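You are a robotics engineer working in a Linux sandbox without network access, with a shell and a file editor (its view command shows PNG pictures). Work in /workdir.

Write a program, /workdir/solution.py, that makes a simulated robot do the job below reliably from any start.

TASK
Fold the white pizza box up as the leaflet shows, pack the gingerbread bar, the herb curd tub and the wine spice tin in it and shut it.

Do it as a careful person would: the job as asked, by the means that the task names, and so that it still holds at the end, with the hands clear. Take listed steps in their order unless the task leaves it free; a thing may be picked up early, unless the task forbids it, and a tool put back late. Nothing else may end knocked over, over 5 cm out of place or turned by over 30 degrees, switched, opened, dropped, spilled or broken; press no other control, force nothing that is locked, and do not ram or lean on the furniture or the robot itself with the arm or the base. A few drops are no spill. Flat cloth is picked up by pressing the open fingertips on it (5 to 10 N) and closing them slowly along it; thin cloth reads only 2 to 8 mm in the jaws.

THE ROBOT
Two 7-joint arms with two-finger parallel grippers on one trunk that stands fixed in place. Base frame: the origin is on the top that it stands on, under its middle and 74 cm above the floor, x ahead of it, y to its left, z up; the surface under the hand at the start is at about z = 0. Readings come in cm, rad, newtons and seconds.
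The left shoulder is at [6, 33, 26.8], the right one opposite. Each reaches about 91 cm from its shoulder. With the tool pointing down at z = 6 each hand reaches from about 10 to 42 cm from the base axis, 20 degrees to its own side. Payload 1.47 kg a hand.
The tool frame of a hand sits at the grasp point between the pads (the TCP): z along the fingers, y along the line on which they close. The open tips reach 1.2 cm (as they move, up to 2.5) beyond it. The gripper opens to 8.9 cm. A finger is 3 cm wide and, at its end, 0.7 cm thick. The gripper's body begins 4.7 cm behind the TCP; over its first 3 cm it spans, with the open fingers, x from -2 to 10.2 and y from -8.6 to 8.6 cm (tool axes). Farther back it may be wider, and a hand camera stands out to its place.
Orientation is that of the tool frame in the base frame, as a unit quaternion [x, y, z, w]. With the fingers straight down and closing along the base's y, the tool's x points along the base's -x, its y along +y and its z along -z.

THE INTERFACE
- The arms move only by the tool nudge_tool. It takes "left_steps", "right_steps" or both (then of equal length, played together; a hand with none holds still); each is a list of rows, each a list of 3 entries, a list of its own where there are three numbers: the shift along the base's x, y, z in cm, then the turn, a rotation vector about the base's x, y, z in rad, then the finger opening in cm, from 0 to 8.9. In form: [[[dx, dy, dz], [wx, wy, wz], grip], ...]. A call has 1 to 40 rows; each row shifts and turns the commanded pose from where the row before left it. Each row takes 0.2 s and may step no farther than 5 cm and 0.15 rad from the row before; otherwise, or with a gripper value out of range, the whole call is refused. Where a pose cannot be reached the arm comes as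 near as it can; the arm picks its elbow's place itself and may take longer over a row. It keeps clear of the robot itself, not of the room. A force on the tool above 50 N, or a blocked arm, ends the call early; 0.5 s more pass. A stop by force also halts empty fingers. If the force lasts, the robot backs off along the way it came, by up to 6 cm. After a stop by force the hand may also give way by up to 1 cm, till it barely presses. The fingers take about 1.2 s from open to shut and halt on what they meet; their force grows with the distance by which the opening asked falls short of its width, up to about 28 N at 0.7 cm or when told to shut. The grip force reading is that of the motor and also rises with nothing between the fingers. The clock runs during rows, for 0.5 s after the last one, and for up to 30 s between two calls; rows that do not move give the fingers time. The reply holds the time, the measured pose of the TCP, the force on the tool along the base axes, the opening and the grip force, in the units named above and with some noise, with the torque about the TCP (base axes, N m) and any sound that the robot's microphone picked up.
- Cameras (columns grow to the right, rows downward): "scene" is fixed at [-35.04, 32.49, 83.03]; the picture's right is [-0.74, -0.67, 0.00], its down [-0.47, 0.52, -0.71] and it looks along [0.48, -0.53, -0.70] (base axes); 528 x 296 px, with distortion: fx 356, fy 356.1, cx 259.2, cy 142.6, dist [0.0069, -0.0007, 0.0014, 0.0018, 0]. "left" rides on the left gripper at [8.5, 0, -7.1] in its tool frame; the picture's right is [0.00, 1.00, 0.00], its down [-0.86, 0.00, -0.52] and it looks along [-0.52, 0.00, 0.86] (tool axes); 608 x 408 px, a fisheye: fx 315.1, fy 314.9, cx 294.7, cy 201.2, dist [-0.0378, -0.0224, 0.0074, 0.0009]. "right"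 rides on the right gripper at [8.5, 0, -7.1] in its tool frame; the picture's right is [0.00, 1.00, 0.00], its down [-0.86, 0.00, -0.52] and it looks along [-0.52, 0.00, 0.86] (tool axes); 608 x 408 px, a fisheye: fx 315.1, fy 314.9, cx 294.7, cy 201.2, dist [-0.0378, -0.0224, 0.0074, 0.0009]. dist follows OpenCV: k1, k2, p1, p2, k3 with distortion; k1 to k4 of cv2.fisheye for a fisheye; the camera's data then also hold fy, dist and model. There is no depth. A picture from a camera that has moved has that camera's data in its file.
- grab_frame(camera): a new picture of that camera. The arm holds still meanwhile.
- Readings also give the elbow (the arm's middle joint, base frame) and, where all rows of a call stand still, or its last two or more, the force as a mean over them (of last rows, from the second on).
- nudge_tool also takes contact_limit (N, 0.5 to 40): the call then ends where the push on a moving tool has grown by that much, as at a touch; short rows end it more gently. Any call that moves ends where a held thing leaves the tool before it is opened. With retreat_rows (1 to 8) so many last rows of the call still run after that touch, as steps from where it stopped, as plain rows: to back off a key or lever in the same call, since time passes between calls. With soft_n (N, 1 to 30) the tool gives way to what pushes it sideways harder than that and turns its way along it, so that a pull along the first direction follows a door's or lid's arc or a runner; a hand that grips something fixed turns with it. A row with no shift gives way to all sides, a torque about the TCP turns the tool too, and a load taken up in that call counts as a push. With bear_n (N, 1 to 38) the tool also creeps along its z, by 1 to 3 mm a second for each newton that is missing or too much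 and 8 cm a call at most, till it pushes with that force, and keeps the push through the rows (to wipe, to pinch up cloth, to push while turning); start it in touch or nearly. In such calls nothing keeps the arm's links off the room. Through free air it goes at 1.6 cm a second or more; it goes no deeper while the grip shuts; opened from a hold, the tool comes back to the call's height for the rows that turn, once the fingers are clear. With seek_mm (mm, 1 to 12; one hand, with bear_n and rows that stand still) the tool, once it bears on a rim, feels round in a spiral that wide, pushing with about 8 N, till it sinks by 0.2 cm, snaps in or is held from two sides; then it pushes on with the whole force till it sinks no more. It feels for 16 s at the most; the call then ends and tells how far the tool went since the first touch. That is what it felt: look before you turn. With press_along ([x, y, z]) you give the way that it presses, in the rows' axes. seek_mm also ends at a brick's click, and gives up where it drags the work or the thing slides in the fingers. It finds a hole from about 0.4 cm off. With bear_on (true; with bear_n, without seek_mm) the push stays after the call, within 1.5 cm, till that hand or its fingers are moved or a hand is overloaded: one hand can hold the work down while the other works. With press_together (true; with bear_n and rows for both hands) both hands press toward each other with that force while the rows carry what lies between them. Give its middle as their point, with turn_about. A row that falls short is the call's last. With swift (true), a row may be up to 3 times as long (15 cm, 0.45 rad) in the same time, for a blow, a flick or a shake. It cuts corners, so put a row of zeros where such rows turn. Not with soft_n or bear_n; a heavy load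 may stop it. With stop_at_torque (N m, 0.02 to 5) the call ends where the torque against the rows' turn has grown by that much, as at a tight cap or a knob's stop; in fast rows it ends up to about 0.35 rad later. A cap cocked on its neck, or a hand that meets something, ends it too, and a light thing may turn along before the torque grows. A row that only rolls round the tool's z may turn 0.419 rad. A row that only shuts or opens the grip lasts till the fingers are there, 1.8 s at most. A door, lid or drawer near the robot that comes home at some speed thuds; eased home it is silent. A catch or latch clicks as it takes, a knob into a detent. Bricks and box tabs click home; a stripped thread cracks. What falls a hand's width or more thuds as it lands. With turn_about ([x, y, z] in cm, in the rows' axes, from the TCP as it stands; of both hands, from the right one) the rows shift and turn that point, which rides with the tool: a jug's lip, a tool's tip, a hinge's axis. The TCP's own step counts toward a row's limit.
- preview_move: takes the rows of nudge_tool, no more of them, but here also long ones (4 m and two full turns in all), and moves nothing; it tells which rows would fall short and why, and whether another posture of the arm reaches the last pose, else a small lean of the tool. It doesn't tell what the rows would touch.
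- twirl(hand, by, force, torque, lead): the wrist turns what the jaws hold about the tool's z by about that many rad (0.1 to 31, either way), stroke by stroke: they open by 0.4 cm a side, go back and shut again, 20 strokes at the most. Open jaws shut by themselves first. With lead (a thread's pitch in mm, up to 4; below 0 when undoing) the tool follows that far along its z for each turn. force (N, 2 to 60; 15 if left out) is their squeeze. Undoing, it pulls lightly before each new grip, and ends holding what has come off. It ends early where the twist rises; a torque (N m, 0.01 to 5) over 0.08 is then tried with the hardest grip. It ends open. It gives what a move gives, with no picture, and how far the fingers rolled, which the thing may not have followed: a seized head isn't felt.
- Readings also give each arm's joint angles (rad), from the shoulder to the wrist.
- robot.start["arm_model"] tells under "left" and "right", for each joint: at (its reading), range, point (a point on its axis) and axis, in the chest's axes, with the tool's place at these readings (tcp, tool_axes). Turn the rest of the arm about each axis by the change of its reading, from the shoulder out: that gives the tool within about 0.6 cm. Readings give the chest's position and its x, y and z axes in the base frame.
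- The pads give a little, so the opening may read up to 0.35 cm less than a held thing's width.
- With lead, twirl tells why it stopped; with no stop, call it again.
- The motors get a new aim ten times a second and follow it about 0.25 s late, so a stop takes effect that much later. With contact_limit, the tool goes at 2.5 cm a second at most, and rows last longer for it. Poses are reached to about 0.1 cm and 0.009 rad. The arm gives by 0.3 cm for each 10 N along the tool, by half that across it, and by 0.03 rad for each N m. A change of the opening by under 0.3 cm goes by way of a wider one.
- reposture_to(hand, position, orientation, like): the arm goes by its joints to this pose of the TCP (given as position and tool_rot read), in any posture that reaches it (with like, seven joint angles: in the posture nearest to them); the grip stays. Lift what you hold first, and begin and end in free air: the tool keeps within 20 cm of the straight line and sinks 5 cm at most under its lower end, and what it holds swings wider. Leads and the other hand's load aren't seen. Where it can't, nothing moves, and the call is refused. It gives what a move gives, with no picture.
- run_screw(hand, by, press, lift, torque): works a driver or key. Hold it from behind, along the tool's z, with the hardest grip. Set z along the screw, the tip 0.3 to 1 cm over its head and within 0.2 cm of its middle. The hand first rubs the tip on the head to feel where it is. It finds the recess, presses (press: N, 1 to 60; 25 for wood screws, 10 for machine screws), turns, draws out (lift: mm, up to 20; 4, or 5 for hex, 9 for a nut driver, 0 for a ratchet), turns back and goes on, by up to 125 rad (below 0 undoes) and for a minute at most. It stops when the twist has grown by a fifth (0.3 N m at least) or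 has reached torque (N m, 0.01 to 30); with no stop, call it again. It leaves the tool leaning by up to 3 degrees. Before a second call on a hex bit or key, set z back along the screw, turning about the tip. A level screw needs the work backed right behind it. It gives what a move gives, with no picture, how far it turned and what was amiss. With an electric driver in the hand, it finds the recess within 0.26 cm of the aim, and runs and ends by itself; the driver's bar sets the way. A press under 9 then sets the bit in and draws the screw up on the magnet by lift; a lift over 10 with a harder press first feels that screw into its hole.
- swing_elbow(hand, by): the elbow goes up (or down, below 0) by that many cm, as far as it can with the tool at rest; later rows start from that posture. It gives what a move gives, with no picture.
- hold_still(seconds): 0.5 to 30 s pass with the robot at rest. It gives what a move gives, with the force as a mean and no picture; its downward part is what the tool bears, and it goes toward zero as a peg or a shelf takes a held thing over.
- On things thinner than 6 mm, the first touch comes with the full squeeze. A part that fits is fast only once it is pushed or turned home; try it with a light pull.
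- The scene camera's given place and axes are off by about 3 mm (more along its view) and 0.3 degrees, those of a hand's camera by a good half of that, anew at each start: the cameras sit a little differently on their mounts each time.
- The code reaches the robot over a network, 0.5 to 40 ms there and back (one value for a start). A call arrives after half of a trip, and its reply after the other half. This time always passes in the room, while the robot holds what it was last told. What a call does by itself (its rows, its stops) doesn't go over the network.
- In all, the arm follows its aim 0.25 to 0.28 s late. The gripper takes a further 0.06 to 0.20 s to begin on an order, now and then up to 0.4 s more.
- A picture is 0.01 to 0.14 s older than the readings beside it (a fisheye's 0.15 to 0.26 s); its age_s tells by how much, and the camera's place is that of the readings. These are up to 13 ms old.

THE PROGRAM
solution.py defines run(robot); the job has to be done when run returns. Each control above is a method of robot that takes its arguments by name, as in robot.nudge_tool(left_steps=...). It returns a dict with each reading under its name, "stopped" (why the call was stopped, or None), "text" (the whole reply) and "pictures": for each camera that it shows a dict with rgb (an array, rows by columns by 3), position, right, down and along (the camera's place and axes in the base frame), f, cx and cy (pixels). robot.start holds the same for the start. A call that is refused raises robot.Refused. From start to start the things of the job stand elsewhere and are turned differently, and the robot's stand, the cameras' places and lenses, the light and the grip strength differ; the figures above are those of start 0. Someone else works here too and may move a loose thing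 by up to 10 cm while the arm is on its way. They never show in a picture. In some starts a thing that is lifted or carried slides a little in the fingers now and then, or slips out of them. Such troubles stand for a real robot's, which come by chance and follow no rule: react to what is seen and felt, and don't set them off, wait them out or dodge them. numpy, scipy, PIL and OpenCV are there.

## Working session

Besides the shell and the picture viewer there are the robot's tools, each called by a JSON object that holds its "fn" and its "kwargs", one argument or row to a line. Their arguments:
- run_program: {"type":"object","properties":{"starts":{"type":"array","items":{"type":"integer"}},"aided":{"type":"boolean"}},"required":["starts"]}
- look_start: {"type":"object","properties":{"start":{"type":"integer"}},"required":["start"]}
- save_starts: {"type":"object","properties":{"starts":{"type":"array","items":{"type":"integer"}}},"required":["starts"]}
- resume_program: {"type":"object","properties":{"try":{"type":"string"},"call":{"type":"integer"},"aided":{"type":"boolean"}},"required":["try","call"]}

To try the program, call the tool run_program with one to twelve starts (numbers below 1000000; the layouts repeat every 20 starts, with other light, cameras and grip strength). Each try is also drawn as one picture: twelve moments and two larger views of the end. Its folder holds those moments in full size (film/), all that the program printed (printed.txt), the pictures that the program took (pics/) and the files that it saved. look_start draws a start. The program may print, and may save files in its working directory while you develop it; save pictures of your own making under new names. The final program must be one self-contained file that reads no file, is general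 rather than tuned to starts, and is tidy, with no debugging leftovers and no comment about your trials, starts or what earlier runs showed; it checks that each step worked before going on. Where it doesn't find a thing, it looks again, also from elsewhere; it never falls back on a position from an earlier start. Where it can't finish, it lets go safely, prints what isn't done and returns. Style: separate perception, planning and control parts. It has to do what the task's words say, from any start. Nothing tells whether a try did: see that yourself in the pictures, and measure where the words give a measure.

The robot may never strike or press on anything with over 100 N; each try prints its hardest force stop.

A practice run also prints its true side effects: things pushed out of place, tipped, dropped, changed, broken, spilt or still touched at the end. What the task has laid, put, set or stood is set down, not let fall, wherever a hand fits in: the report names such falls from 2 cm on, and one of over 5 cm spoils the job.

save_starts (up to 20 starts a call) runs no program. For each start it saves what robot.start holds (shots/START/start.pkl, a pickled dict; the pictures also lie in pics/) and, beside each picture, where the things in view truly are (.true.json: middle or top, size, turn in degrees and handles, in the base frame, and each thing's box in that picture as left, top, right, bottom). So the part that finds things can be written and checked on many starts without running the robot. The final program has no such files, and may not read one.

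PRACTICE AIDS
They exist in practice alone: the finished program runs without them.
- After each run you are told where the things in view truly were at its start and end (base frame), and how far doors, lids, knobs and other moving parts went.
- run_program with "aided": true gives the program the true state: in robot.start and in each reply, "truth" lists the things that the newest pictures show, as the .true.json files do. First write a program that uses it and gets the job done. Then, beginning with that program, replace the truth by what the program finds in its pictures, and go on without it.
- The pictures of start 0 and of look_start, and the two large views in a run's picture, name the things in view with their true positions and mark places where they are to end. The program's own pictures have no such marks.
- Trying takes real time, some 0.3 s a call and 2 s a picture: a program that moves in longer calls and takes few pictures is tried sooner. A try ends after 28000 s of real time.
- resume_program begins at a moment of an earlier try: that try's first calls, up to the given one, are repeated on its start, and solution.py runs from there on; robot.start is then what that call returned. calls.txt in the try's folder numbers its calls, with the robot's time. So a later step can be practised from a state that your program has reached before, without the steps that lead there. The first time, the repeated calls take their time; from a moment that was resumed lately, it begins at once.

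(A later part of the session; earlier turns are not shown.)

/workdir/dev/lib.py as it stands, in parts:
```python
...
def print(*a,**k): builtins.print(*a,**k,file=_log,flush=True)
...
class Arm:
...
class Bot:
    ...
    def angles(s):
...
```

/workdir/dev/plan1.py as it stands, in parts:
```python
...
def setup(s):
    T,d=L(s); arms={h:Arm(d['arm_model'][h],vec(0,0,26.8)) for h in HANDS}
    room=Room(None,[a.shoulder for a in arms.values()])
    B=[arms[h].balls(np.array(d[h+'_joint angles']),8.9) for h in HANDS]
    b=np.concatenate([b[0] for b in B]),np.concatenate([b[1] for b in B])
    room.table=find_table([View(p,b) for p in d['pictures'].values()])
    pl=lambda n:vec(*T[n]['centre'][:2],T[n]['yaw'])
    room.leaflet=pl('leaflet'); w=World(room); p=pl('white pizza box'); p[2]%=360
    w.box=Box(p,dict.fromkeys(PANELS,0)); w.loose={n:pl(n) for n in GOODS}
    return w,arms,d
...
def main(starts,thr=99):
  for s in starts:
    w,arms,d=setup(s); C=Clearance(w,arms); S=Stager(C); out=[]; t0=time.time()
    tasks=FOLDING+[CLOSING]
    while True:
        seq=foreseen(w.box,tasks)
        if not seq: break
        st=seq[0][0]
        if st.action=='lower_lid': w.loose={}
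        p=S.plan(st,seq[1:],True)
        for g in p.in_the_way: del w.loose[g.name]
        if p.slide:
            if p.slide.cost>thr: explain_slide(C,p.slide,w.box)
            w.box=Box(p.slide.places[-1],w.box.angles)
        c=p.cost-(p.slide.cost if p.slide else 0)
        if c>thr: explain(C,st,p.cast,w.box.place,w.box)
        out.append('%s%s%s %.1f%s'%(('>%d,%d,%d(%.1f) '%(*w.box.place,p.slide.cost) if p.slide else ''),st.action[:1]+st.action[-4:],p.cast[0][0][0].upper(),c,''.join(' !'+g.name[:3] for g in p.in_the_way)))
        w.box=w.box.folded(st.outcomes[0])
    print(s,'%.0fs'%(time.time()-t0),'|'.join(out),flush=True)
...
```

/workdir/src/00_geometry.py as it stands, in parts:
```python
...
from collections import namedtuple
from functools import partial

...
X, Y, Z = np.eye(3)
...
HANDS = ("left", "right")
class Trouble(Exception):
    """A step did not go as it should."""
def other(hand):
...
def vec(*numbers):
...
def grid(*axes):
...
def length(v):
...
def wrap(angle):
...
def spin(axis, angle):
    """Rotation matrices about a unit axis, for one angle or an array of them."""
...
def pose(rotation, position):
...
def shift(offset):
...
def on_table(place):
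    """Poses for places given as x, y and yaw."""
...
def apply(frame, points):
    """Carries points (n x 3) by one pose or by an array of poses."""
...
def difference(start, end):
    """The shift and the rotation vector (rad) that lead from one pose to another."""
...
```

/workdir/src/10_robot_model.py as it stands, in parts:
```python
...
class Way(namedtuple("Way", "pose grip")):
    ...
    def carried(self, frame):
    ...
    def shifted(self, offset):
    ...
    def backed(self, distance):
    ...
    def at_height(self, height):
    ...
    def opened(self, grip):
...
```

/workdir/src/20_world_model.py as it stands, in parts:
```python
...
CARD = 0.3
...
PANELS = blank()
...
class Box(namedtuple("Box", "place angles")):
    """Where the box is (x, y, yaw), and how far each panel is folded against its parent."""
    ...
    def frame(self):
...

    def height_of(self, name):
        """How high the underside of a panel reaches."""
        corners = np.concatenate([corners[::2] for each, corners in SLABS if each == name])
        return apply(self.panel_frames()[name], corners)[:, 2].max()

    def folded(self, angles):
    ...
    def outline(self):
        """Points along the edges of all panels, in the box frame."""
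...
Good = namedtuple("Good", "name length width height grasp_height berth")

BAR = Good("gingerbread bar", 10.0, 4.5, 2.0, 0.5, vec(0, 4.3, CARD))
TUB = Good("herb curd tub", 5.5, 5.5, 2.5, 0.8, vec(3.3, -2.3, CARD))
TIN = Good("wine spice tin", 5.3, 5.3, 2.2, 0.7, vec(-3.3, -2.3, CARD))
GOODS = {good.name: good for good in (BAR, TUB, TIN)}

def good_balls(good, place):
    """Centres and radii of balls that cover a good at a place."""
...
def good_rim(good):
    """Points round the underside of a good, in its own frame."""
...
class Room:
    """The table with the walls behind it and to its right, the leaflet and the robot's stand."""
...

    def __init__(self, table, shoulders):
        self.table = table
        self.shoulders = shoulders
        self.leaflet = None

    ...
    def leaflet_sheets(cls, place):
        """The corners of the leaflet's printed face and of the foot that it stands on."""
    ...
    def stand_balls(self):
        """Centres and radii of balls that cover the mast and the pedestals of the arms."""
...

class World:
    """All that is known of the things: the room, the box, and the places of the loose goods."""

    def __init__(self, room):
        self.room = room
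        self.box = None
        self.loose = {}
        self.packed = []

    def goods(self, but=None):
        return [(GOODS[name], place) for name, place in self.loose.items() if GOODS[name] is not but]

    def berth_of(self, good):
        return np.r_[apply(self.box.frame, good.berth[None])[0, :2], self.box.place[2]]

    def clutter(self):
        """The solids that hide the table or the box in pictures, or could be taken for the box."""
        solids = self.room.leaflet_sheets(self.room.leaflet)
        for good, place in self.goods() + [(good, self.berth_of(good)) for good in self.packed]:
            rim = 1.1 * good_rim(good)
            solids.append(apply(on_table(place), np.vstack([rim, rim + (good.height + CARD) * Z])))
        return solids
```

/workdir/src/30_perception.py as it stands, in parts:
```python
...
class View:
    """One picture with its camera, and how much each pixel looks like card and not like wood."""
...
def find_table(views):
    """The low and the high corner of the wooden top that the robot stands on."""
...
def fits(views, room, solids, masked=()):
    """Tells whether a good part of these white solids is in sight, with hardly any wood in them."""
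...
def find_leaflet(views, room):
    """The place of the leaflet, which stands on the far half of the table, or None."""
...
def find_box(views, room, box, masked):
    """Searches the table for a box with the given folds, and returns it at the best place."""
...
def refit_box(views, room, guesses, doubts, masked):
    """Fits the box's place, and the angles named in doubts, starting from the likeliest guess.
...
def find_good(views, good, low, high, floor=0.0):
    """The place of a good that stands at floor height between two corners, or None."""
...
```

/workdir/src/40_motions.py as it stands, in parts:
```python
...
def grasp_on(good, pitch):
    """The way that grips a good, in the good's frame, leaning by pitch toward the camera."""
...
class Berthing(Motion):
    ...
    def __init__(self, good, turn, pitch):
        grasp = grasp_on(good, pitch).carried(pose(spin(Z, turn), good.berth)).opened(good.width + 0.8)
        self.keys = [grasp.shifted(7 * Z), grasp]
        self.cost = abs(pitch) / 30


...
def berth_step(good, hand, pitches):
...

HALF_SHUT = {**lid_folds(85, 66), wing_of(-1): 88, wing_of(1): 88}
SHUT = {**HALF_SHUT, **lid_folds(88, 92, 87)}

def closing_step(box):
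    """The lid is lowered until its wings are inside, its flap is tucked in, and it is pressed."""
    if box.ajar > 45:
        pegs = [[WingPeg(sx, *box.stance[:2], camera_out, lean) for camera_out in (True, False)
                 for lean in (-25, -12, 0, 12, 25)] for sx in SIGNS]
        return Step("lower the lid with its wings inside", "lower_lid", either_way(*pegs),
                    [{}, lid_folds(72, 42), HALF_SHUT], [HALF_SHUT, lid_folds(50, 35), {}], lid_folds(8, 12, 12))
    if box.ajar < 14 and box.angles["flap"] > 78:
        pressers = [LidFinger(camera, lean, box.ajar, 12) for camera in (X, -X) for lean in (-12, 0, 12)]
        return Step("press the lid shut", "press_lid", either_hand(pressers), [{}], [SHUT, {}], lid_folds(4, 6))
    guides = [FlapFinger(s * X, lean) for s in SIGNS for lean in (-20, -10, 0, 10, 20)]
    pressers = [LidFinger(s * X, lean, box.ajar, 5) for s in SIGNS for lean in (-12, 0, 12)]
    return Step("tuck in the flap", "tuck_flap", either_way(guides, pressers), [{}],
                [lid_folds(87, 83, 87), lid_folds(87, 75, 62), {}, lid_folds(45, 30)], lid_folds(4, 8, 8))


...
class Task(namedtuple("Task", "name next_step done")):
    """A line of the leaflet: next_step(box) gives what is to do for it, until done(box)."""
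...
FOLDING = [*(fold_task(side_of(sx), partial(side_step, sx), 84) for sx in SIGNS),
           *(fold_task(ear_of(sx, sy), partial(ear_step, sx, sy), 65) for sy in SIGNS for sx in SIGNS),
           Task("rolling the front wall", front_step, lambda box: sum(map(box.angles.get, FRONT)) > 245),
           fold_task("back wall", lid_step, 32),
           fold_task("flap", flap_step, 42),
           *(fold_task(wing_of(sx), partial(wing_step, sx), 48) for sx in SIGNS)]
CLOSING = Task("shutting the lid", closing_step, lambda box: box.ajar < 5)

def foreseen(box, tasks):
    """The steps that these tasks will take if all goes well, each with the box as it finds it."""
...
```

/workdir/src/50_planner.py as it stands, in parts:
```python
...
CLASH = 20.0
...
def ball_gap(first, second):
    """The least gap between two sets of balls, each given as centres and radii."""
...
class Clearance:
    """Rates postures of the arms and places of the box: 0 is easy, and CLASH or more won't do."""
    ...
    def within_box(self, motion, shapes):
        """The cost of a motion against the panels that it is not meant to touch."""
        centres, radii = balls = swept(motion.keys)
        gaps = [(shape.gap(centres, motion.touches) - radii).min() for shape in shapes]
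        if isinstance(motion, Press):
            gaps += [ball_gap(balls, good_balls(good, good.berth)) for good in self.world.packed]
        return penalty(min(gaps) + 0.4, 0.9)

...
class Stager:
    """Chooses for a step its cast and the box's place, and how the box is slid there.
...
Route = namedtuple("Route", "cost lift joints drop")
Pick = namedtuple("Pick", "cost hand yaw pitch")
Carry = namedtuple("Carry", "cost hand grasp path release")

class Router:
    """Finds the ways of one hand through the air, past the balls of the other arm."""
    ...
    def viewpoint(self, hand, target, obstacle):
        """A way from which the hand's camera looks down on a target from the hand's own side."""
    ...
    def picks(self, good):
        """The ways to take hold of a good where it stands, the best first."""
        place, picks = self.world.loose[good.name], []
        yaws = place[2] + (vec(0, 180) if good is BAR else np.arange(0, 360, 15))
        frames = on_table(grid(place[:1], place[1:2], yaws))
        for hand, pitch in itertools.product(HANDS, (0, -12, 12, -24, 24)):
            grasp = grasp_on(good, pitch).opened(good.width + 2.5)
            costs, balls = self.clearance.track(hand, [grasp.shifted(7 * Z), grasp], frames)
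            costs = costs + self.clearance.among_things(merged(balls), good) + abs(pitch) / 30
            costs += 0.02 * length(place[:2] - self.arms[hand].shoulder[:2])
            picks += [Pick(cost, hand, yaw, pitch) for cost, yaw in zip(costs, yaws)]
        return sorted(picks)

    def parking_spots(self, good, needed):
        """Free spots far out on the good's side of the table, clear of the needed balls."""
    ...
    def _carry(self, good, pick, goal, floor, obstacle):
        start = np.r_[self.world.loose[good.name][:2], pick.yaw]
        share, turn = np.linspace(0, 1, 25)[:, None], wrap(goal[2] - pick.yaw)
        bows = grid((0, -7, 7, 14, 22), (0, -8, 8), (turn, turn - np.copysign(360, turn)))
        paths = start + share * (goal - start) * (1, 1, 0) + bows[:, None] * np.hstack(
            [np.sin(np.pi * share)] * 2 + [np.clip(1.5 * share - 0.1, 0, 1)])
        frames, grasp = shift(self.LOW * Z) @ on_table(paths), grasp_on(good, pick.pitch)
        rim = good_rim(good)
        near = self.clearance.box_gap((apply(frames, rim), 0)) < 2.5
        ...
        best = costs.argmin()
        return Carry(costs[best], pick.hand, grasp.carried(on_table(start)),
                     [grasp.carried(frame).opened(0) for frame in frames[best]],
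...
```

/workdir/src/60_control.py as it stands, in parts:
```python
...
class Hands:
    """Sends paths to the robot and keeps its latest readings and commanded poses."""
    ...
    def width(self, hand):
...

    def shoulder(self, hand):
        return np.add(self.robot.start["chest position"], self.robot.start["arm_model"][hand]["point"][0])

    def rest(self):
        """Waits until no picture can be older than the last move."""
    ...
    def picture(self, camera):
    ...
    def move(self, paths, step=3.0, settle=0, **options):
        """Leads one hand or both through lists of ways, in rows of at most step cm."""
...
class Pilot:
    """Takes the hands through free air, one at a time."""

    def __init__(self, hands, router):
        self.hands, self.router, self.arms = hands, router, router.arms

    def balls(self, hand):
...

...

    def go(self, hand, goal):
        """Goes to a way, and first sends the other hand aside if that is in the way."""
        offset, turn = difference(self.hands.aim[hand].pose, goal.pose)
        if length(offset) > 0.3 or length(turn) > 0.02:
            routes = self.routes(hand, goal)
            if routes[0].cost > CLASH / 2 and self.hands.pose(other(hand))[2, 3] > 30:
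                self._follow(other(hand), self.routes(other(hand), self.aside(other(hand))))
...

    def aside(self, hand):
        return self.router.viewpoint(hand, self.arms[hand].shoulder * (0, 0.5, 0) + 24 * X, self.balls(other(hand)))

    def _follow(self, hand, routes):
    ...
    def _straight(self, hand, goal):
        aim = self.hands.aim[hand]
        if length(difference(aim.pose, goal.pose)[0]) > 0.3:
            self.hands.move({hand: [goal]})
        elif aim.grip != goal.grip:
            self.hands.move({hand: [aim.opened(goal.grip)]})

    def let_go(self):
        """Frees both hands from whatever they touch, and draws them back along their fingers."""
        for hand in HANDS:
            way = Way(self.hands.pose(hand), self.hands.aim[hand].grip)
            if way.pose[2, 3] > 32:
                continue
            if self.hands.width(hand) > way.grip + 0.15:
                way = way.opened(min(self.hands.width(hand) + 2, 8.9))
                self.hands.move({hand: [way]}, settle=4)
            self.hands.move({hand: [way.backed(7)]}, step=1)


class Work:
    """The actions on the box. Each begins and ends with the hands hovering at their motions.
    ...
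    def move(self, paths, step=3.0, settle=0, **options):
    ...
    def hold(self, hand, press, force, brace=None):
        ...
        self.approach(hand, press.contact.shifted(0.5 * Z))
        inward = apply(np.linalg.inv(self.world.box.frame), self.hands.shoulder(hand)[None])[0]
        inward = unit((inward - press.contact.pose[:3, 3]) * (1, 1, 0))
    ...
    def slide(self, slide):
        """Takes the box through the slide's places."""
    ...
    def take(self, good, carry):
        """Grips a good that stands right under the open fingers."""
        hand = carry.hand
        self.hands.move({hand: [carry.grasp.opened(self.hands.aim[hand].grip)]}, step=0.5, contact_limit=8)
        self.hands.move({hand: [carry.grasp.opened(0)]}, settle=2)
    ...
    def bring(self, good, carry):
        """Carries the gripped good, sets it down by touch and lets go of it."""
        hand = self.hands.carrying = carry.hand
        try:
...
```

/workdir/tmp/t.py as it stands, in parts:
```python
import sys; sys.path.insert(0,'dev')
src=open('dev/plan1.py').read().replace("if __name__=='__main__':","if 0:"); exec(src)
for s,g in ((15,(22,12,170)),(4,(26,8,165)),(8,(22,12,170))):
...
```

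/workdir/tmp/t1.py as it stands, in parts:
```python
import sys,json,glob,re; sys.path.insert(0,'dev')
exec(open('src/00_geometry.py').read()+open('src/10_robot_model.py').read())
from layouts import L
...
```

```bash
cd /workdir; cat dev/prim.py | head -150; wc -l dev/prim.py dev/lib.py dev/base0.py
```

```text
Z=V(0,0,1); X=V(1,0,0); Y=V(0,1,0)
STILL=[(None,)]*2
BASE={'left':V(6,33,0),'right':V(6,-33,0)}
def other(h): return HANDS[h=='left']
def fbox(b,h): return b.B.inv().apply(b.force(h))
def tippose(b,P,Rb,g,toward=None):
    """TCP pose that puts the tip (middle, or the pad edge of the finger on side `toward`) at box point P."""
    y=0 if toward is None else np.sign(Rb.apply([0,1,0])@toward)*g/2
    return (b.W(np.array(P,float)-Rb.apply([0,y,tiplen(g)])),b.B*Rb,g)
def tipnow(b,h,toward=None):
    p,R=b.pose(h); R=b.B.inv()*R; g=b.last[h+'_width']
    y=0 if toward is None else np.sign(R.apply([0,1,0])@toward)*g/2
    return b.inbox(h)+R.apply([0,y,tiplen(g)])
def down(cam,lean=(0,0,0)):
    """tool down, camera toward cam, body leaning by the vector lean (degrees)"""
    R=tool([0,0,-1],cam); lean=np.array(lean,float)
    return R if not lean.any() else rv(np.cross(Z,lean),np.linalg.norm(lean))*R
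def pressed(b,h,P,Rb,g,depth):
    low=1.5*abs(Rb.apply(X)[2])+(g/2+.7)*abs(Rb.apply(Y)[2])
    p,R,g=tippose(b,(P[0],P[1],.3+low-depth),Rb,g)
    return (p+.3*max(depth,0)*unit((BASE[h]-p)*V(1,1,0)),R,g)
def hold(b,h,P,Rb,g=0,N=22):
    b.move(**{h:[pressed(b,h,P,Rb,g,-max(1,tipnow(b,h)[2]-.5)),pressed(b,h,P,Rb,g,-.5)]},quiet=True)
    d=N/55
    for k in range(4):
        b.move(**{h:[pressed(b,h,P,Rb,g,d)]+STILL},step=.12,quiet=True)
        f=b.force(h)[2]
        if f>N*.87: break
        d+=(N-f)/35
    print('hold',h,P,'d %.2f'%d,fbox(b,h),np.array(b.last[h+'_joint angles']))
def rise(b,h,z=8,g=None):
    p=b.cmd[h][0].copy(); p[2]=z; b.move(**{h:[(p,None,g)]},quiet=True,free=True)
def joints(b): print('   q',np.array(b.last['left_joint angles']),np.array(b.last['right_joint angles']))
def drag(b,c,yaw,PL=(0,-11),PR=(0,4),g=2):
    Rb=b.B.inv()*down(X); P={'left':PL,'right':PR}
    b.move(**{h:[tippose(b,(*P[h],max(1,tipnow(b,h)[2])),Rb,g),tippose(b,(*P[h],.7),Rb,g)] for h in HANDS},quiet=True)
    b.move(**{h:[pressed(b,h,P[h],Rb,g,.55)]+STILL for h in HANDS},step=.1,tag='dragpress')
    b.o=V(*c,0); b.B=rv(Z,yaw); Rb=b.B.inv()*down(X)
    E={h:pressed(b,h,P[h],Rb,g,.55) for h in HANDS}
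    E={h:(e[0]+.6*unit(e[0]-b.cmd[h][0]),e[1],g) for h,e in E.items()}
    n=int(max(np.linalg.norm(E[h][0]-b.cmd[h][0]) for h in HANDS)/.7)+1
    b.move(**{h:[(b.cmd[h][0]+(E[h][0]-b.cmd[h][0])*k/n,) for k in range(1,n+1)] for h in HANDS},tag='drag')
    b.move(**{h:[(b.cmd[h][0]+V(0,0,12),)] for h in HANDS},quiet=True,free=True)
def peel(b,h,H,out,L,Rb,g,pre,top,name):
    """friction lift of a flat panel's edge; H hinge point (box frame, z=0)"""
    def at(r,a): return tippose(b,H+r*(np.cos(rad(a))*out+np.sin(rad(a))*Z)-.05*Z,Rb,g,out)
    b.move(**{h:[tippose(b,H+(L+.7)*out+Z*max(1,tipnow(b,h)[2]),Rb,g,out),tippose(b,H+(L+.7)*out+Z*.5,Rb,g,out)]},quiet=True)
    b.move(**{h:[at(L+.7,0)]},step=.15,quiet=True)
    b.move(**{h:[at(L-pre,0)]+[at(L-pre-.15*k/5,top*k/5) for k in range(1,6)]},step=.6,tag='peel')
    print('  ',b.ang(name))
    b.move(**{h:[at(L+.3,top),tippose(b,H+(L+.8)*out+Z*L*np.sin(rad(top)),Rb,g,out)]},step=.6,quiet=True)
    print('  ',b.ang(name))
def side(b,sg,yp,yf,hp,hf,lean):
    h='left' if sg>0 else 'right'; o=other(h); name='left side' if sg<0 else 'right side'
    out=V(sg,0,0); g=2.5; Rb=down(Y*sg,out*6); H=V(sg*8.1,yp,0); Rh=down(-Y*sg,-out*lean)
    hold(b,o,hp,Rh,0,26)
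    peel(b,h,H,out,4.85,Rb,g,.9,36,name); joints(b)
    if hf!=hp: rise(b,o,3.7); hold(b,o,hf,Rh,0,16)
    H=V(sg*8.1,yf,0); Rb=down(Y*sg,out*10)
    def P(x,z): return tippose(b,H+x*out+z*Z,Rb,g,out)
    def A(a,r=3.8): return P(r*np.cos(rad(a))+.15*np.sin(rad(a)),.15+r*np.sin(rad(a))-.15*np.cos(rad(a)))
    b.move(**{h:[P(5.7,2),P(5.6,.25)]},step=1.5,quiet=True)
    b.move(**{h:[P(4.6,.25),P(4.0,1.2),P(3.3,2.2),P(2.2,3.0)]+[A(a) for a in (75,90,105,120,130,139)]+STILL},step=.6,tag='fold')
    print('  ',b.ang(name)); joints(b)
    b.move(**{h:[A(a) for a in (125,110,95,80,65)]+[P(2.2,7)]},step=1,quiet=True)
    print('  ',b.ang(name))
def ear(b,h,sx,sy,cam,top=112):
    name=('left' if sx<0 else 'right')+(' front ear' if sy<0 else ' back ear')
    H=V(sx*9.2,sy*8.35,0); Rb=down(cam)
    def A(a,z=2.8,r=4.0):
        d=np.cos(rad(a))*sy*Y-np.sin(rad(a))*sx*X; n=np.sin(rad(a))*sy*Y+np.cos(rad(a))*sx*X
        ext=abs(n@Rb.apply(X))*1.5+abs(n@Rb.apply(Y))*.7+.15
        return tippose(b,H+r*d+ext*n+z*Z,Rb,0)
    b.move(**{h:[A(-25,7.5),A(-25)]},quiet=True)
    b.move(**{h:[A(a) for a in np.linspace(a0+10,top,11)]},step=1,tag="ear")
    print('  ',b.ang(name,name.split()[0]+' side')); joints(b)
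    b.move(**{h:[A(a) for a in np.linspace(top-15,45,4)]+[A(45,8)]},step=1.5,quiet=True)
    print('  ',b.ang(name,name.split()[0]+' side'))
def slide(b,h,P,Rb,c,N=7):
    hold(b,h,P,Rb,0,N); d=V(*c,0)-b.o
    b.move(**{h:[(b.cmd[h][0]+d+.3*unit(d),)]},step=.4,bear_n=N,tag='slide')
    rise(b,h,14)
def front(b):
    h='left'; out=-Y; g=5; Rb=down(-X,out*6.5); H=V(0,-8.65,0); L=10.05
    def P(x,z): return tippose(b,H+x*out+z*Z,Rb,g,out)
    def A(a,r,m): return P(r*np.cos(rad(a)),.15+r*np.sin(rad(a))-m)
    b.move(left=[P(L+.9,max(1,tipnow(b,h)[2])),P(L+.9,.5)],quiet=True)
    b.move(left=[P(L+.9,.03)],step=.15,quiet=True)
    b.move(left=[P(L-.45,.03)]+STILL,step=.4,tag='seat'); e=(tipnow(b,h,out)-H)@out; print('edge',e)
    b.move(left=[A(a,L-.45,.2) for a in (6,12,18,24,30,36,42)],step=1.2,tag='peel'); print(b.angles())
    b.move(left=[P(L+.9,6),P(L+.9,.3)],step=1.5,quiet=True); print(b.angles())
    Rb=down(-X,out*4)
    def P(x,z): return tippose(b,H+x*out+z*Z,Rb,2 if z>6 else 5,out)
    b.move(left=[P(L+.9,.3)]+STILL,quiet=True)
    b.move(left=[P(L-.45,.3)]+[A(a,L-.35,1.2) for a in (15,22,29,36,43,50)],step=1.2,tag='raise'); print(b.angles())
    for w in ((57,64,71),(78,85),(92,),(99,)):
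        b.move(left=[A(a,L-.35,1.2) for a in w]+STILL,step=.7,tag='raise'); b.look('left'); print(b.angles())
    for w in ((-2.7,8),(-3.6,7.2),(-4.2,6.2)):
        b.move(left=[P(*w)]+STILL,step=.5,tag='roll'); b.look('left'); print(b.angles())
def fmean(b,h):
    return fbox(b,h)
def edge_truth(b):
    a=[b.T[n]['now'] for n in ('front wall','wall top','inner wall')]; c=np.cumsum(rad(a))
    return np.r_[a],V(np.cos(c)@[4.85,.7,4.5],.15+np.sin(c)@[4.85,.7,4.5])
def seat(b,h,P,out,L,N):
    """P(x,z) pose; returns commanded x,z with finger just off the table and pushing N on the edge"""
    b.move(**{h:[P(L+.9,max(1,tipnow(b,h)[2])),P(L+.9,.5)]},quiet=True)
    z=.1
    for k in range(6):
        b.move(**{h:[P(L+.9,z)]+STILL},step=.15,quiet=True); f=fbox(b,h)
        print('  z %.2f'%z,f,tipnow(b,h,out))
        if f[2]>1.5: break
        z-=.07
    z+=f[2]/35
    x=L-N*.07
    for k in range(6):
        b.move(**{h:[P(x,z)]+STILL},step=.3,quiet=True); f=fbox(b,h)
        print('  x %.2f z %.2f'%(x,z),f,tipnow(b,h,out))
        if f[2]<2 and abs(f@out-N)<1.5: break
        if f[2]>2: z+=(f[2]-.7)/45
        else: x-=(N-f@out)*.07
    return x,z
def seat(b,h,P,out,L,N):
    b.move(**{h:[P(L+.9,max(1,tipnow(b,h)[2])),P(L+.9,.5)]},quiet=True)
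    z=.03
    for k in range(6):
        b.move(**{h:[P(L+.9,z)]+STILL},step=.15,quiet=True); f=fbox(b,h)
        if f[2]>1.5: break
        z-=.07
    z+=f[2]/35+.1
    x=L-N*.075
    for k in range(7):
        b.move(**{h:[P(x,z)]+STILL},step=.3,quiet=True); f=fbox(b,h)
        if f[2]<2 and abs(f@out-N)<2: break
        if f[2]>2: z+=(f[2]-.7)/45
        else: x-=(N-f@out)*.07
    print('  seat',k,'x %.2f z %.2f'%(x,z),f,tipnow(b,h,out))
    return x,z
def side(b,sg,yp,yf,hp,hf,lean,FM=26):
    h='left' if sg>0 else 'right'; o=other(h); name='left side' if sg<0 else 'right side'
    out=V(sg,0,0); g=4.5; Rb=down(Y*sg,out*6.5); H=V(sg*8.1,yp,0); Rh=down(-Y*sg,-out*lean)
    hold(b,o,hp,Rh,0,26)
    def P(x,z): return tippose(b,H+x*out+z*Z,Rb,g,out)
    x,z0=seat(b,h,P,out,4.85,12)
    b.move(**{h:[P(r*np.cos(rad(a)),z0+r*np.sin(rad(a))) for a,r in ((3,x),(10,x),(20,x+.05),(30,x+.1),(40,x+.15))]},tag='peel'); print('  ',b.ang(name))
    b.move(**{h:[P(4.3,3),P(5.7,3)]},quiet=True); print('  ',b.ang(name))
    if hf!=hp: rise(b,o,3.7); hold(b,o,hf,Rh,0,16)
    H=V(sg*8.1,yf,0); Rb=down(Y*sg,out*10); g=2.5
    def A(a,r=3.9): return P(r*np.cos(rad(a))+.15*np.sin(rad(a)),.15+r*np.sin(rad(a))-.15*np.cos(rad(a)))
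    b.move(**{h:[P(5.7,2),P(5.7,2),P(5.6,.25)]},step=1.5,quiet=True)
  361 dev/prim.py
  135 dev/lib.py
   22 dev/base0.py
  518 total
```

```bash
cd /workdir; python3 - <<'EOF'
import re
def sub(f,a,b,n=1):
    s=open(f).read(); assert s.count(a)>=1,(f,a); open(f,'w').write(s.replace(a,b) if n==0 else s.replace(a,b,n))
f='src/20_world_model.py'
s=open(f).read()
i=s.index('class World:')
s=s[:i]+'''class World:
    """All that is known of the things.

    The places of loose goods are in the base frame, and those of packed goods in the box frame.
    """

    def __init__(self, room):
        self.room = room
        self.box = None
        self.loose = {}
        self.packed = {}

    def goods(self, but=None):
        return [(good, place) for good, place in self.loose.items() if good is not but]

    def clutter(self):
        """The solids that hide the table or the box in pictures, or could be taken for the box."""
        solids = self.room.leaflet_sheets(self.room.leaflet)
        packed = [(good, self.box.to_base(place)) for good, place in self.packed.items()]
        for good, place in self.goods() + packed:
            rim = 1.1 * good_rim(good)
            solids.append(apply(on_table(place), np.vstack([rim, rim + (good.height + CARD) * Z])))
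        return solids
'''
s=s.replace('''    def height_of(self, name):''','''    def to_base(self, place):
        return self.place + spin(Z, self.place[2]) @ place

    def from_base(self, place):
        return (place - self.place) @ spin(Z, self.place[2])

    def height_of(self, name):''')
s=s.replace('''BAR = Good("gingerbread bar", 10.0, 4.5, 2.0, 0.5, vec(0, 4.3, CARD))
TUB = Good("herb curd tub", 5.5, 5.5, 2.5, 0.8, vec(3.3, -2.3, CARD))
TIN = Good("wine spice tin", 5.3, 5.3, 2.2, 0.7, vec(-3.3, -2.3, CARD))
GOODS = {good.name: good for good in (BAR, TUB, TIN)}''','''BAR = Good("gingerbread bar", 10.0, 4.5, 2.0, 0.5, (0, 4.7, 0))
TUB = Good("herb curd tub", 5.5, 5.5, 2.5, 0.8, (3.3, -2.3, 0))
TIN = Good("wine spice tin", 5.3, 5.3, 2.2, 0.7, (-3.3, -2.3, 0))
GOODS = (BAR, TUB, TIN)''')
open(f,'w').write(s)

f='src/40_motions.py'
sub(f,'''        grasp = grasp_on(good, pitch).carried(pose(spin(Z, turn), good.berth)).opened(good.width + 0.8)
''','''        berth = shift(CARD * Z) @ on_table(good.berth + turn * Z)
        grasp = grasp_on(good, pitch).carried(berth).opened(good.width + 0.8)
''')
sub(f,'''HALF_SHUT = {''','''def lies_well(good, place, to_come):
    """Tells whether a good at a place in the box frame is inside and leaves the others their room."""
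    rim = apply(on_table(place), good_rim(good))
    inside = (np.abs(rim[:, :2] - 0.3 * Y[:2]) < (7.2, 7.7)).all()
    return inside and all((np.abs(rim - each.berth)[:, :2] > (each.length / 2, each.width / 2 + 1.1)).any(1).all()
                          for each in to_come)


HALF_SHUT = {''')
sub(f,'''    if box.ajar < 14 and box.angles["flap"] > 78:''','''    if tucked(box):''')
sub(f,'''def closing_step(box):''','''def tucked(box):
    return box.ajar < 14 and box.angles["flap"] > 78


def closing_step(box):''')
sub(f,'''CLOSING = Task("shutting the lid", closing_step, lambda box: box.ajar < 5)''','''CLOSING = [Task("tucking the lid in", closing_step, tucked),
           Task("pressing the lid shut", closing_step, lambda box: box.ajar < 5)]''')

f='src/50_planner.py'
sub(f,'''ball_gap(balls, good_balls(good, good.berth)) for good in self.world.packed]''','''ball_gap(balls, good_balls(*each)) for each in self.world.packed.items()]''')
sub(f,'Pick = namedtuple("Pick", "cost hand yaw pitch")','Pick = namedtuple("Pick", "cost hand turn pitch")')
sub(f,'Carry = namedtuple("Carry", "cost hand grasp path release")','Carry = namedtuple("Carry", "cost pick grasp path release")')
sub(f,'''        place, picks = self.world.loose[good.name], []
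        yaws = place[2] + (vec(0, 180) if good is BAR else np.arange(0, 360, 15))
        frames = on_table(grid(place[:1], place[1:2], yaws))''','''        place, picks = self.world.loose[good], []
        turns = np.arange(0, 360, 180 if good is BAR else 15)
        frames = on_table(place + np.outer(turns, Z))''')
sub(f,'''picks += [Pick(cost, hand, yaw, pitch) for cost, yaw in zip(costs, yaws)]''','''picks += [Pick(cost, hand, turn, pitch) for cost, turn in zip(costs, turns)]''')
sub(f,'self.world.loose[good.name]\n        spots','self.world.loose[good]\n        spots')
sub(f,'''        start = np.r_[self.world.loose[good.name][:2], pick.yaw]
        share, turn = np.linspace(0, 1, 25)[:, None], wrap(goal[2] - pick.yaw)''','''        start = self.world.loose[good] + pick.turn * Z
        share, turn = np.linspace(0, 1, 25)[:, None], wrap(goal[2] - start[2])''')
sub(f,'Carry(costs[best], pick.hand, grasp','Carry(costs[best], pick, grasp')

f='src/60_control.py'
sub(f,'hand = carry.hand\n        self.hands.move({hand: [carry.grasp.opened(self','hand = carry.pick.hand\n        self.hands.move({hand: [carry.grasp.opened(self')
sub(f,'self.hands.carrying = carry.hand','self.hands.carrying = carry.pick.hand')
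sub(f,'''        if length(offset) > 0.3 or length(turn) > 0.02:
            routes''','''        if length(offset) > 2.5 or length(turn) > 0.2:
            routes''')
sub(f,'''        aim = self.hands.aim[hand]
        if length(difference(aim.pose, goal.pose)[0]) > 0.3:
            self.hands.move({hand: [goal]})
        elif aim.grip != goal.grip:
            self.hands.move({hand: [aim.opened(goal.grip)]})
''','''        aim = self.hands.aim[hand]
        offset, turn = difference(aim.pose, goal.pose)
        if length(offset) > 0.2 or length(turn) > 0.02:
            self.hands.move({hand: [goal]})
        elif abs(aim.grip - goal.grip) > 0.1:
            self.hands.move({hand: [aim.opened(goal.grip)]})
''')
sub(f,'''            if self.hands.width(hand) > way.grip + 0.15:
                way = way.opened(min(self.hands.width(hand) + 2, 8.9))
                self.hands.move({hand: [way]}, settle=4)
            self.hands.move({hand: [way.backed(7)]}, step=1)
''','''            with suppress(Trouble):
                if self.hands.width(hand) > way.grip + 0.15:
                    way = way.opened(min(self.hands.width(hand) + 2, 8.9))
                    self.hands.move({hand: [way]}, settle=4)
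                self.hands.move({hand: [way.backed(7)]}, step=1)
''')
sub('src/00_geometry.py','from functools import partial','from contextlib import suppress\nfrom functools import partial')
EOF
cat > src/70_job.py <<'EOF'


# ======================================================================================
# The job
# ======================================================================================

class Lookout:
    """Takes pictures and keeps the world up to date with them."""

    SEARCH_SPOTS = ((24, 0), (26, 28), (26, -28), (12, 12), (12, -40), (40, 0), (40, 40), (40, -45))

    def __init__(self, hands, pilot, world):
        self.hands, self.pilot, self.world = hands, pilot, world

    def views(self, pictures):
        parts = [self.pilot.balls(hand) for hand in HANDS] + [self.world.room.stand_balls()]
        centres, radii = (np.concatenate(part) for part in zip(*parts))
        return [View(picture, (centres, radii + 0.4)) for picture in pictures]

    def snap(self, cameras):
        self.hands.rest()
        return self.views([self.hands.picture(camera) for camera in cameras])

    def view_from_above(self, target):
        self.pilot.overlook(target)
        return self.snap([*HANDS, "scene"])

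    def survey(self):
        """Finds the table, the leaflet, the flat blank and the goods."""
        world, room = self.world, self.world.room
        room.table = find_table(self.views(self.hands.robot.start["pictures"].values()))
        self.pilot.raise_hands()
        views = []
        for target in (24 * X, 30 * X + 10 * Y, 30 * X - 10 * Y):
            views += self.view_from_above(target)
            room.leaflet = find_leaflet(views, room)
            if room.leaflet is not None:
                break
        else:
            raise Trouble("the leaflet is not to be seen")
        self.spot_goods(views)
        flat = Box(np.zeros(3), dict.fromkeys(PANELS, 0.0))
        world.box = find_box(views, room, flat, world.clutter())
        self.inspect()
        self.search()

    def inspect(self, outcomes=({},), doubts=()):
        """Measures the box from above; it may have any of the folds in outcomes."""
        world, room = self.world, self.world.room
        guesses = [world.box.folded(outcome) for outcome in outcomes]
        for offset in (0 * X, 6 * X + 6 * Y, -6 * Y):
            middle = apply(guesses[0].frame, guesses[0].outline()).mean(0) * (1, 1, 0)
            views = self.view_from_above(middle + offset)
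            self.spot_goods(views)
            close, clutter = views[:2], world.clutter()
            box = refit_box(close, room, guesses, dict(doubts), clutter)
            if not fits(close, room, box.solids(), clutter):
                moved = [find_box(views, room, guess, clutter) for guess in guesses]
                box = refit_box(close, room, moved, dict(doubts), clutter)
            if fits(close, room, box.solids(), clutter):
                world.box = box
                return
        raise Trouble("the box does not look as it should")

    def confirm_box(self):
        """Makes sure, with the hands over it, that the box has stayed where it was."""
        world = self.world
        seen = refit_box(self.snap([*HANDS, "scene"]), world.room, [world.box], {}, world.clutter())
        offset = seen.place - world.box.place
        if length(offset[:2]) > 1.0 or abs(offset[2]) > 3:
            raise Trouble("the box has been moved")

    def confirm_good(self, hand, good):
        """Measures a good from the hand over it, and makes sure that it has stayed where it was."""
        last = self.world.loose.pop(good)
        place = find_good(self.snap([hand]), good, last[:2] - 3, last[:2] + 3)
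        if place is None or length((place - last)[:2]) > 2 or abs(wrap(2 * (place - last)[2])) > 30:
            raise Trouble(f"the {good.name} has been moved")
        self.world.loose[good] = np.r_[place[:2], last[2] + wrap(2 * (place - last)[2]) / 2]

    def spot_goods(self, views):
        for good in self.world.unpacked():
            last = self.world.loose.get(good)
            corners = self.world.room.table if last is None else (last[:2] - 12, last[:2] + 12)
            place = find_good(views, good, *corners)
            if place is not None:
                self.world.loose[good] = place

    def search(self):
        """Looks all over the table for the goods whose places are not known."""
        spots = iter(self.SEARCH_SPOTS)
        while missing := [good for good in self.world.unpacked() if good not in self.world.loose]:
            if (spot := next(spots, None)) is None:
                raise Trouble(f"the {missing[0].name} is not to be found")
            self.spot_goods(self.view_from_above(vec(*spot, 0)))


class Job:
    """Does the leaflet's tasks in their order, and packs the goods before the lid is shut."""

    TRIES = 6

    def __init__(self, robot):
        self.hands = Hands(robot)
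        arms = {hand: self.hands.arm(hand) for hand in HANDS}
        self.world = World(Room([arm.shoulder for arm in arms.values()]))
        clearance = Clearance(self.world, arms)
        self.stager, self.router = Stager(clearance), Router(clearance)
        self.pilot, self.work = Pilot(self.hands, self.router), Work(self.hands, self.world)
        self.lookout = Lookout(self.hands, self.pilot, self.world)
        self.tasks = FOLDING + CLOSING

    def undone(self):
        return ([task.name for task in self.tasks if task in FOLDING]
                + [f"packing the {good.name}" for good in self.world.unpacked()]
                + [task.name for task in self.tasks if task in CLOSING])

    def run(self):
        while self.tasks:
            if self.tasks[0] in CLOSING and self.world.unpacked():
                self.pack(self.world.unpacked()[0])
            else:
                self.achieve(self.tasks[0])
                self.tasks.pop(0)

    def achieve(self, task):
        for _ in range(self.TRIES):
            step = task.next_step(self.world.box)
            later = foreseen(self.world.box.folded(step.outcomes[0]), self.tasks)
            if self.attempt(step, later) and task.done(self.world.box):
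                return
        raise Trouble(f"{task.name} does not succeed")

    def attempt(self, step, later):
        """Does a step and looks at the result; tells whether it felt right."""
        outcomes, doubts, felt_right = [{}], {}, False
        with self.recovering(step.name):
            cast = self.stage(step, later).cast
            self.hover(cast)
            outcomes, doubts = step.outcomes, step.doubts
            felt_right = getattr(self.work, step.action)(*cast)
        self.look(outcomes, doubts)
        return felt_right

    @contextmanager
    def recovering(self, what):
        try:
            yield
        except Trouble as trouble:
            print(f"Could not {what}, as {trouble}.")
            self.pilot.let_go()

    def look(self, *expected):
        self.lookout.inspect(*expected)
        self.lookout.search()

    def stage(self, step, later):
        """Clears the goods away and slides the box until a step can be done, and gives its plan."""
        slides = 0
        for _ in range(8):
            plan = self.stager.plan(step, later, slides == 0)
            if plan.cost > CLASH and slides in (1, 2):
                plan = self.stager.plan(step, later, True)
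            if plan.cost > 2 * CLASH:
                break
            if plan.in_the_way:
                self.park(plan.in_the_way[0], plan.balls)
            elif plan.slide:
                self.hover(plan.slide.cast)
                self.work.slide(plan.slide)
                slides += 1
            else:
                return plan
            self.look()
        raise Trouble("there is no room for it")

    def hover(self, cast):
        for hand, motion in reversed(cast):
            self.pilot.go(hand, motion.keys[0].carried(self.world.box.frame))
        self.lookout.confirm_box()

    def park(self, good, needed):
        spots = self.router.parking_spots(good, needed)
        self.transfer(good, [spot + yaw * Z for spot in spots for yaw in (0, 90, 180, 270)], 0.0)

    def pack(self, good):
        world = self.world
        for _ in range(self.TRIES):
            with self.recovering(f"pack the {good.name}"):
                picks = self.router.picks(good)
                pitches = {pick.pitch for pick in picks if pick.hand == picks[0].hand}
                self.stage(berth_step(good, picks[0].hand, pitches), foreseen(world.box, self.tasks))
                self.transfer(good, [world.box.to_base(good.berth + turn * Z) for turn in (0, 180)], CARD)
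            self.look()
            place = world.box.from_base(world.loose[good])
            if lies_well(good, place, [each for each in world.unpacked() if each is not good]):
                del world.loose[good]
                world.packed[good] = place
                return
        raise Trouble(f"the {good.name} does not get into the box")

    def transfer(self, good, goals, floor):
        """Carries a good to the handiest of some places, after a close look at it."""
        pilot, router = self.pilot, self.router
        obstacles = {hand: pilot.balls(other(hand)) for hand in HANDS}
        carry = router.carry(good, router.picks(good), goals, floor, obstacles)
        if carry.cost > 2 * CLASH:
            raise Trouble(f"there is no room to carry the {good.name}")
        hand = carry.pick.hand
        pilot.go(hand, carry.hover)
        self.lookout.confirm_good(hand, good)
        self.lookout.confirm_box()
        carry = router.carry(good, [carry.pick], goals, floor, {hand: pilot.balls(other(hand))})
        pilot.go(hand, carry.hover)
        del self.world.loose[good]
        self.work.take(good, carry)
        self.work.bring(good, carry)


def run(robot):
    job = Job(robot)
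    try:
        job.lookout.survey()
        job.run()
    except (Trouble, robot.Refused) as trouble:
        print(f"Stopped, as {trouble}. Not done: {', '.join(job.undone())}.")
        job.pilot.let_go()
EOF
python3 - <<'EOF'
def sub(f,a,b,n=1):
    s=open(f).read(); assert s.count(a)>=1,(f,a); open(f,'w').write(s.replace(a,b) if n==0 else s.replace(a,b,n))
sub('src/00_geometry.py','import suppress','import contextmanager, suppress')
f='src/20_world_model.py'
sub(f,'''    def __init__(self, table, shoulders):
        self.table = table
        self.shoulders = shoulders
''','''    def __init__(self, shoulders):
        self.shoulders = shoulders
        self.table = None
''')
sub(f,'''    def clutter(self):''','''    def unpacked(self):
        return [good for good in GOODS if good not in self.packed]

    def clutter(self):''')
f='src/50_planner.py'
sub(f,'"cost pick grasp path release"','"cost pick hover grasp path release"')
sub(f,'''        return Carry(costs[best], pick, grasp.carried(on_table(start)),
''','''        first = grasp.carried(on_table(start))
        return Carry(costs[best], pick, first.shifted(7 * Z).opened(good.width + 2.5), first,
''')
sub(f,'''"""The ways to take hold of a good where it stands, the best first."""''','''"""The handy ways to take hold of a good where it stands, the best first."""''')
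sub(f,'''        return sorted(picks)
''','''        return [pick for pick in sorted(picks)[:12] if pick.cost < min(picks).cost + 3]
''')
f='src/60_control.py'
sub(f,'''    def shoulder(self, hand):
        return np.add(self.robot.start["chest position"], self.robot.start["arm_model"][hand]["point"][0])
''','''    def arm(self, hand):
        return Arm(self.robot.start["arm_model"][hand], np.array(self.robot.start["chest position"]))
''')
sub(f,'self.hands.shoulder(hand)[None]','self.hands.arm(hand).shoulder[None]')
sub(f,'''    def aside(self, hand):
        return self.router.viewpoint(hand, self.arms[hand].shoulder * (0, 0.5, 0) + 24 * X, self.balls(other(hand)))
''','''    def raise_hands(self):
        aims = self.hands.aim
        self.hands.move({hand: [aims[hand].at_height(max(aims[hand].pose[2, 3], self.HIGH + 3)).opened(0)]
                         for hand in HANDS})

    def overlook(self, target):
        """Both hands go where they see a target from their own sides, the one in the way first."""
        def rank(hand):
            _, y, z = self.hands.pose(hand)[:3, 3]
            return (1, y / self.arms[hand].shoulder[1]) if z > self.HIGH else (0, -z)

        for hand in sorted(HANDS, key=rank):
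            self.go(hand, self.router.viewpoint(hand, target, self.balls(other(hand))))

    def aside(self, hand):
        target = self.arms[hand].shoulder * (0, 0.5, 0) + 24 * X
        return self.router.viewpoint(hand, target, self.balls(other(hand)))
''')
sub(f,'''    """Takes the hands through free air, one at a time."""
''','''    """Takes the hands through free air, one at a time."""

    HIGH = 30.0
''')
sub(f,'[2, 3] > 30:','[2, 3] > self.HIGH:')
sub(f,'[2, 3] > 32:','[2, 3] > self.HIGH:')
sub('dev/plan1.py','Room(None,','Room(')
sub('dev/plan1.py','w.loose={n:pl(n) for n in GOODS}','w.loose={g:pl(g.name) for g in GOODS}')
sub('dev/plan1.py','FOLDING+[CLOSING]','FOLDING+CLOSING')
sub('dev/plan1.py','del w.loose[g.name]','del w.loose[g]')
EOF
cat dev/lib.py | head -60; cat runs/053*/printed.txt | tail -5; tail -30 runs/053*/all.txt | cut -c1-400
```

```text
import numpy as np, cv2, pickle, json, time
from scipy.spatial.transform import Rotation as Rot, Slerp
np.set_printoptions(precision=2,suppress=True,linewidth=200)
import builtins
_log=open('log.txt','w'); _all=open('all.txt','w')
def print(*a,**k): builtins.print(*a,**k,file=_log,flush=True)
rad=np.radians; deg=np.degrees
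HANDS=('left','right')
def V(*a): return np.array(a,float)
def unit(a): a=np.asarray(a,float); return a/np.linalg.norm(a)
def tool(z, x):
    z=unit(z); x=np.array(x,float); x=unit(x-z*(x@z))
    return Rot.from_matrix(np.column_stack([x,np.cross(z,x),z]))
def rv(axis,a): return Rot.from_rotvec(unit(axis)*rad(a))
def rodr(a,t):
    K=np.array([[0,-a[2],a[1]],[a[2],0,-a[0]],[-a[1],a[0],0]])
    return np.eye(3)+np.sin(t)*K+(1-np.cos(t))*K@K
class Arm:
    def __init__(s,m,chest):
        s.at=np.array(m['at']); s.rng=np.array(m['range']); s.pt=np.array(m['point'])+chest
        s.ax=np.array([unit(a) for a in m['axis']]); s.tcp=np.array(m['tcp'])+chest; s.R0=Rot.from_matrix(np.array(m['tool_axes']).T).as_matrix()
    def fk(s,q):
        R=np.eye(3); t=np.zeros(3); P=[];A=[]
        for i in range(7):
            P.append(R@s.pt[i]+t); A.append(R@s.ax[i])
            Q=rodr(s.ax[i],q[i]-s.at[i]); t=t+R@(s.pt[i]-Q@s.pt[i]); R=R@Q
        return R@s.tcp+t,R@s.R0,np.array(P),np.array(A)
    def ik(s,p,R,q,ref=None,it=60):
        q=np.array(q,float); Rm=R.as_matrix()
        for k in range(it):
            t,M,P,A=s.fk(q)
            e=np.r_[(p-t)/30,Rot.from_matrix(Rm@M.T).as_rotvec()]
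            J=np.vstack([np.cross(A,t-P).T/30,A.T])
            Ji=J.T@np.linalg.inv(J@J.T+1e-4*np.eye(6))
            dq=Ji@e
            if ref is not None and k<it-8:
                g=np.zeros(7); g[2]=-q[2]*.6; g[4]=-q[4]*.1
                dq+=(np.eye(7)-Ji@J)@g
            dq*=min(1,.4/np.abs(dq).max()) if np.abs(dq).max()>0 else 1
            q=np.clip(q+dq,s.rng[:,0]+.03,s.rng[:,1]-.03)
            if ref is None and np.abs(e).max()<1e-4: break
        return q,np.abs(e).max()
    def natural(s,p,R):
        w=p-24*R.apply([0,0,1])-s.pt[0]; az=np.arctan2(w[1],w[0]); x=R.apply([1,0,0])
        j7=(np.arctan2(x[1],x[0])-az+np.pi)%(2*np.pi)-np.pi
        best=None
        for d in (0,2*np.pi*-np.sign(j7)):
            q0=V(az*s.ax[0][2],0,0,1.0,0,1.0,np.clip((j7+d)*s.s7,-3,3))
            q,e=s.ik(p,R,q0,ref=1)
            c=e*100+abs(q[2])
            if best is None or c<best[0]: best=(c,q,e)
            if e<1e-3 and abs(q[2])<.2: break
        return best[1:]
class Bot:
    def __init__(s,robot):
        s.r=robot; s.last=robot.start; s.T={}; s.n=0; s.B=Rot.identity(); s.o=V(0,0,0)
        s.grip={h:min(8.9,max(0,robot.start[h+'_width'])) for h in HANDS}
        am=robot.start.get('arm_model') or ARM_MODEL
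        s.arm={h:Arm(am[h],V(0,0,26.8)) for h in HANDS}
        for a in s.arm.values():
chest axes: [[1.0, 0.0, 0.0], [0.0, 1.0, 0.0], [0.0, 0.0, 1.0]]
#25
taken
#26
time_s: 583.9
left_position: [9.77, 14.7, 19.92]
left_tool_rot: [0.701, -0.7, 0.135, -0.01]
left_ft_force: [0.4, 0.5, 0.1]
left_torque: [0.01, 0.04, -0.01]
left_width: 0.02
left_grasp_force: 22.5
left_joint angles: [1.546, -1.415, 0.072, 3.04, -0.136, 1.339, 0.014]
left_elbow: [4.77, 61.13, 36.46]
right_position: [27.81, -20.08, 20.07]
right_tool_rot: [0.703, 0.703, -0.074, -0.078]
right_ft_force: [0.2, 0.2, 0.9]
right_torque: [-0.01, 0.07, 0.01]
right_width: 0.0
right_grasp_force: 20.9
right_joint angles: [0.67, -0.588, -0.197, 2.618, 0.0, 1.288, -1.054]
right_elbow: [-2.89, -41.42, 53.98]
right joints allow a turn about the tool's z of: [4.887, -3.316]
chest position: [-0.01, 0.0, 26.81]
chest axes: [[1.0, 0.0, 0.0], [0.0, 1.0, 0.0], [0.0, 0.0, 1.0]]
#27
taken
#28
taken
#29
taken
```

```bash
cd /workdir; sed -n 60,135p dev/lib.py | grep -n -i -A3 "truth\|def ang" | head -40; grep -h -i "stopped\|heard\|short" runs/0[45]*/all.txt | cut -c1-230 | sort | uniq -c | sort -rn | head -20
```

```text
9:        if 'truth' in r:
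10-            s.fresh=[]
11:            for t in r['truth']:
12-                n=t['name'].replace('white pizza box ','').replace('white pizza box','box'); s.T[n]=t; s.fresh.append(n)
13-        return r
14-    def pose(s,h): return np.array(s.last[h+'_position']),Rot.from_quat(s.last[h+'_tool_rot'])
--
18:    def angles(s):
19-        ab=lambda n:''.join(w[0] for w in n.split()).upper()+('d' if n=='lid' else '')
20-        return ' '.join(f"{ab(n)}={s.T[n]['now']:.0f}" for n in sorted(s.fresh) if 'now' in s.T[n])+' box %s %s t%s'%(s.T['box']['centre'],s.T['box']['yaw'],s.T['box']['tilt'])
21-    def path(s,h,wps,step=3.0,ang=0.12):
--
55:    def ang(s,*names): return ' '.join(f"{n}={s.T[n]['now']:.1f}" if n in s.fresh else n+'=?' for n in names)+' box %s %s t%s'%(s.T['box']['centre'],s.T['box']['yaw'],s.T['box']['tilt'])
56-    def repost(s,h,p,R):
57-        q,e=s.arm[h].natural(np.array(p,float),R)
58-        s.note(s.r.reposture_to(hand=h,position=list(map(float,p)),orientation=list(R.as_quat()),like=list(q)))
      3 heard: click, click
      1 stopped in row 7 (left hand): the force on the tool passed its limit at 53 N (the readings are from after the stop); the commanded pose is now the measured one
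```

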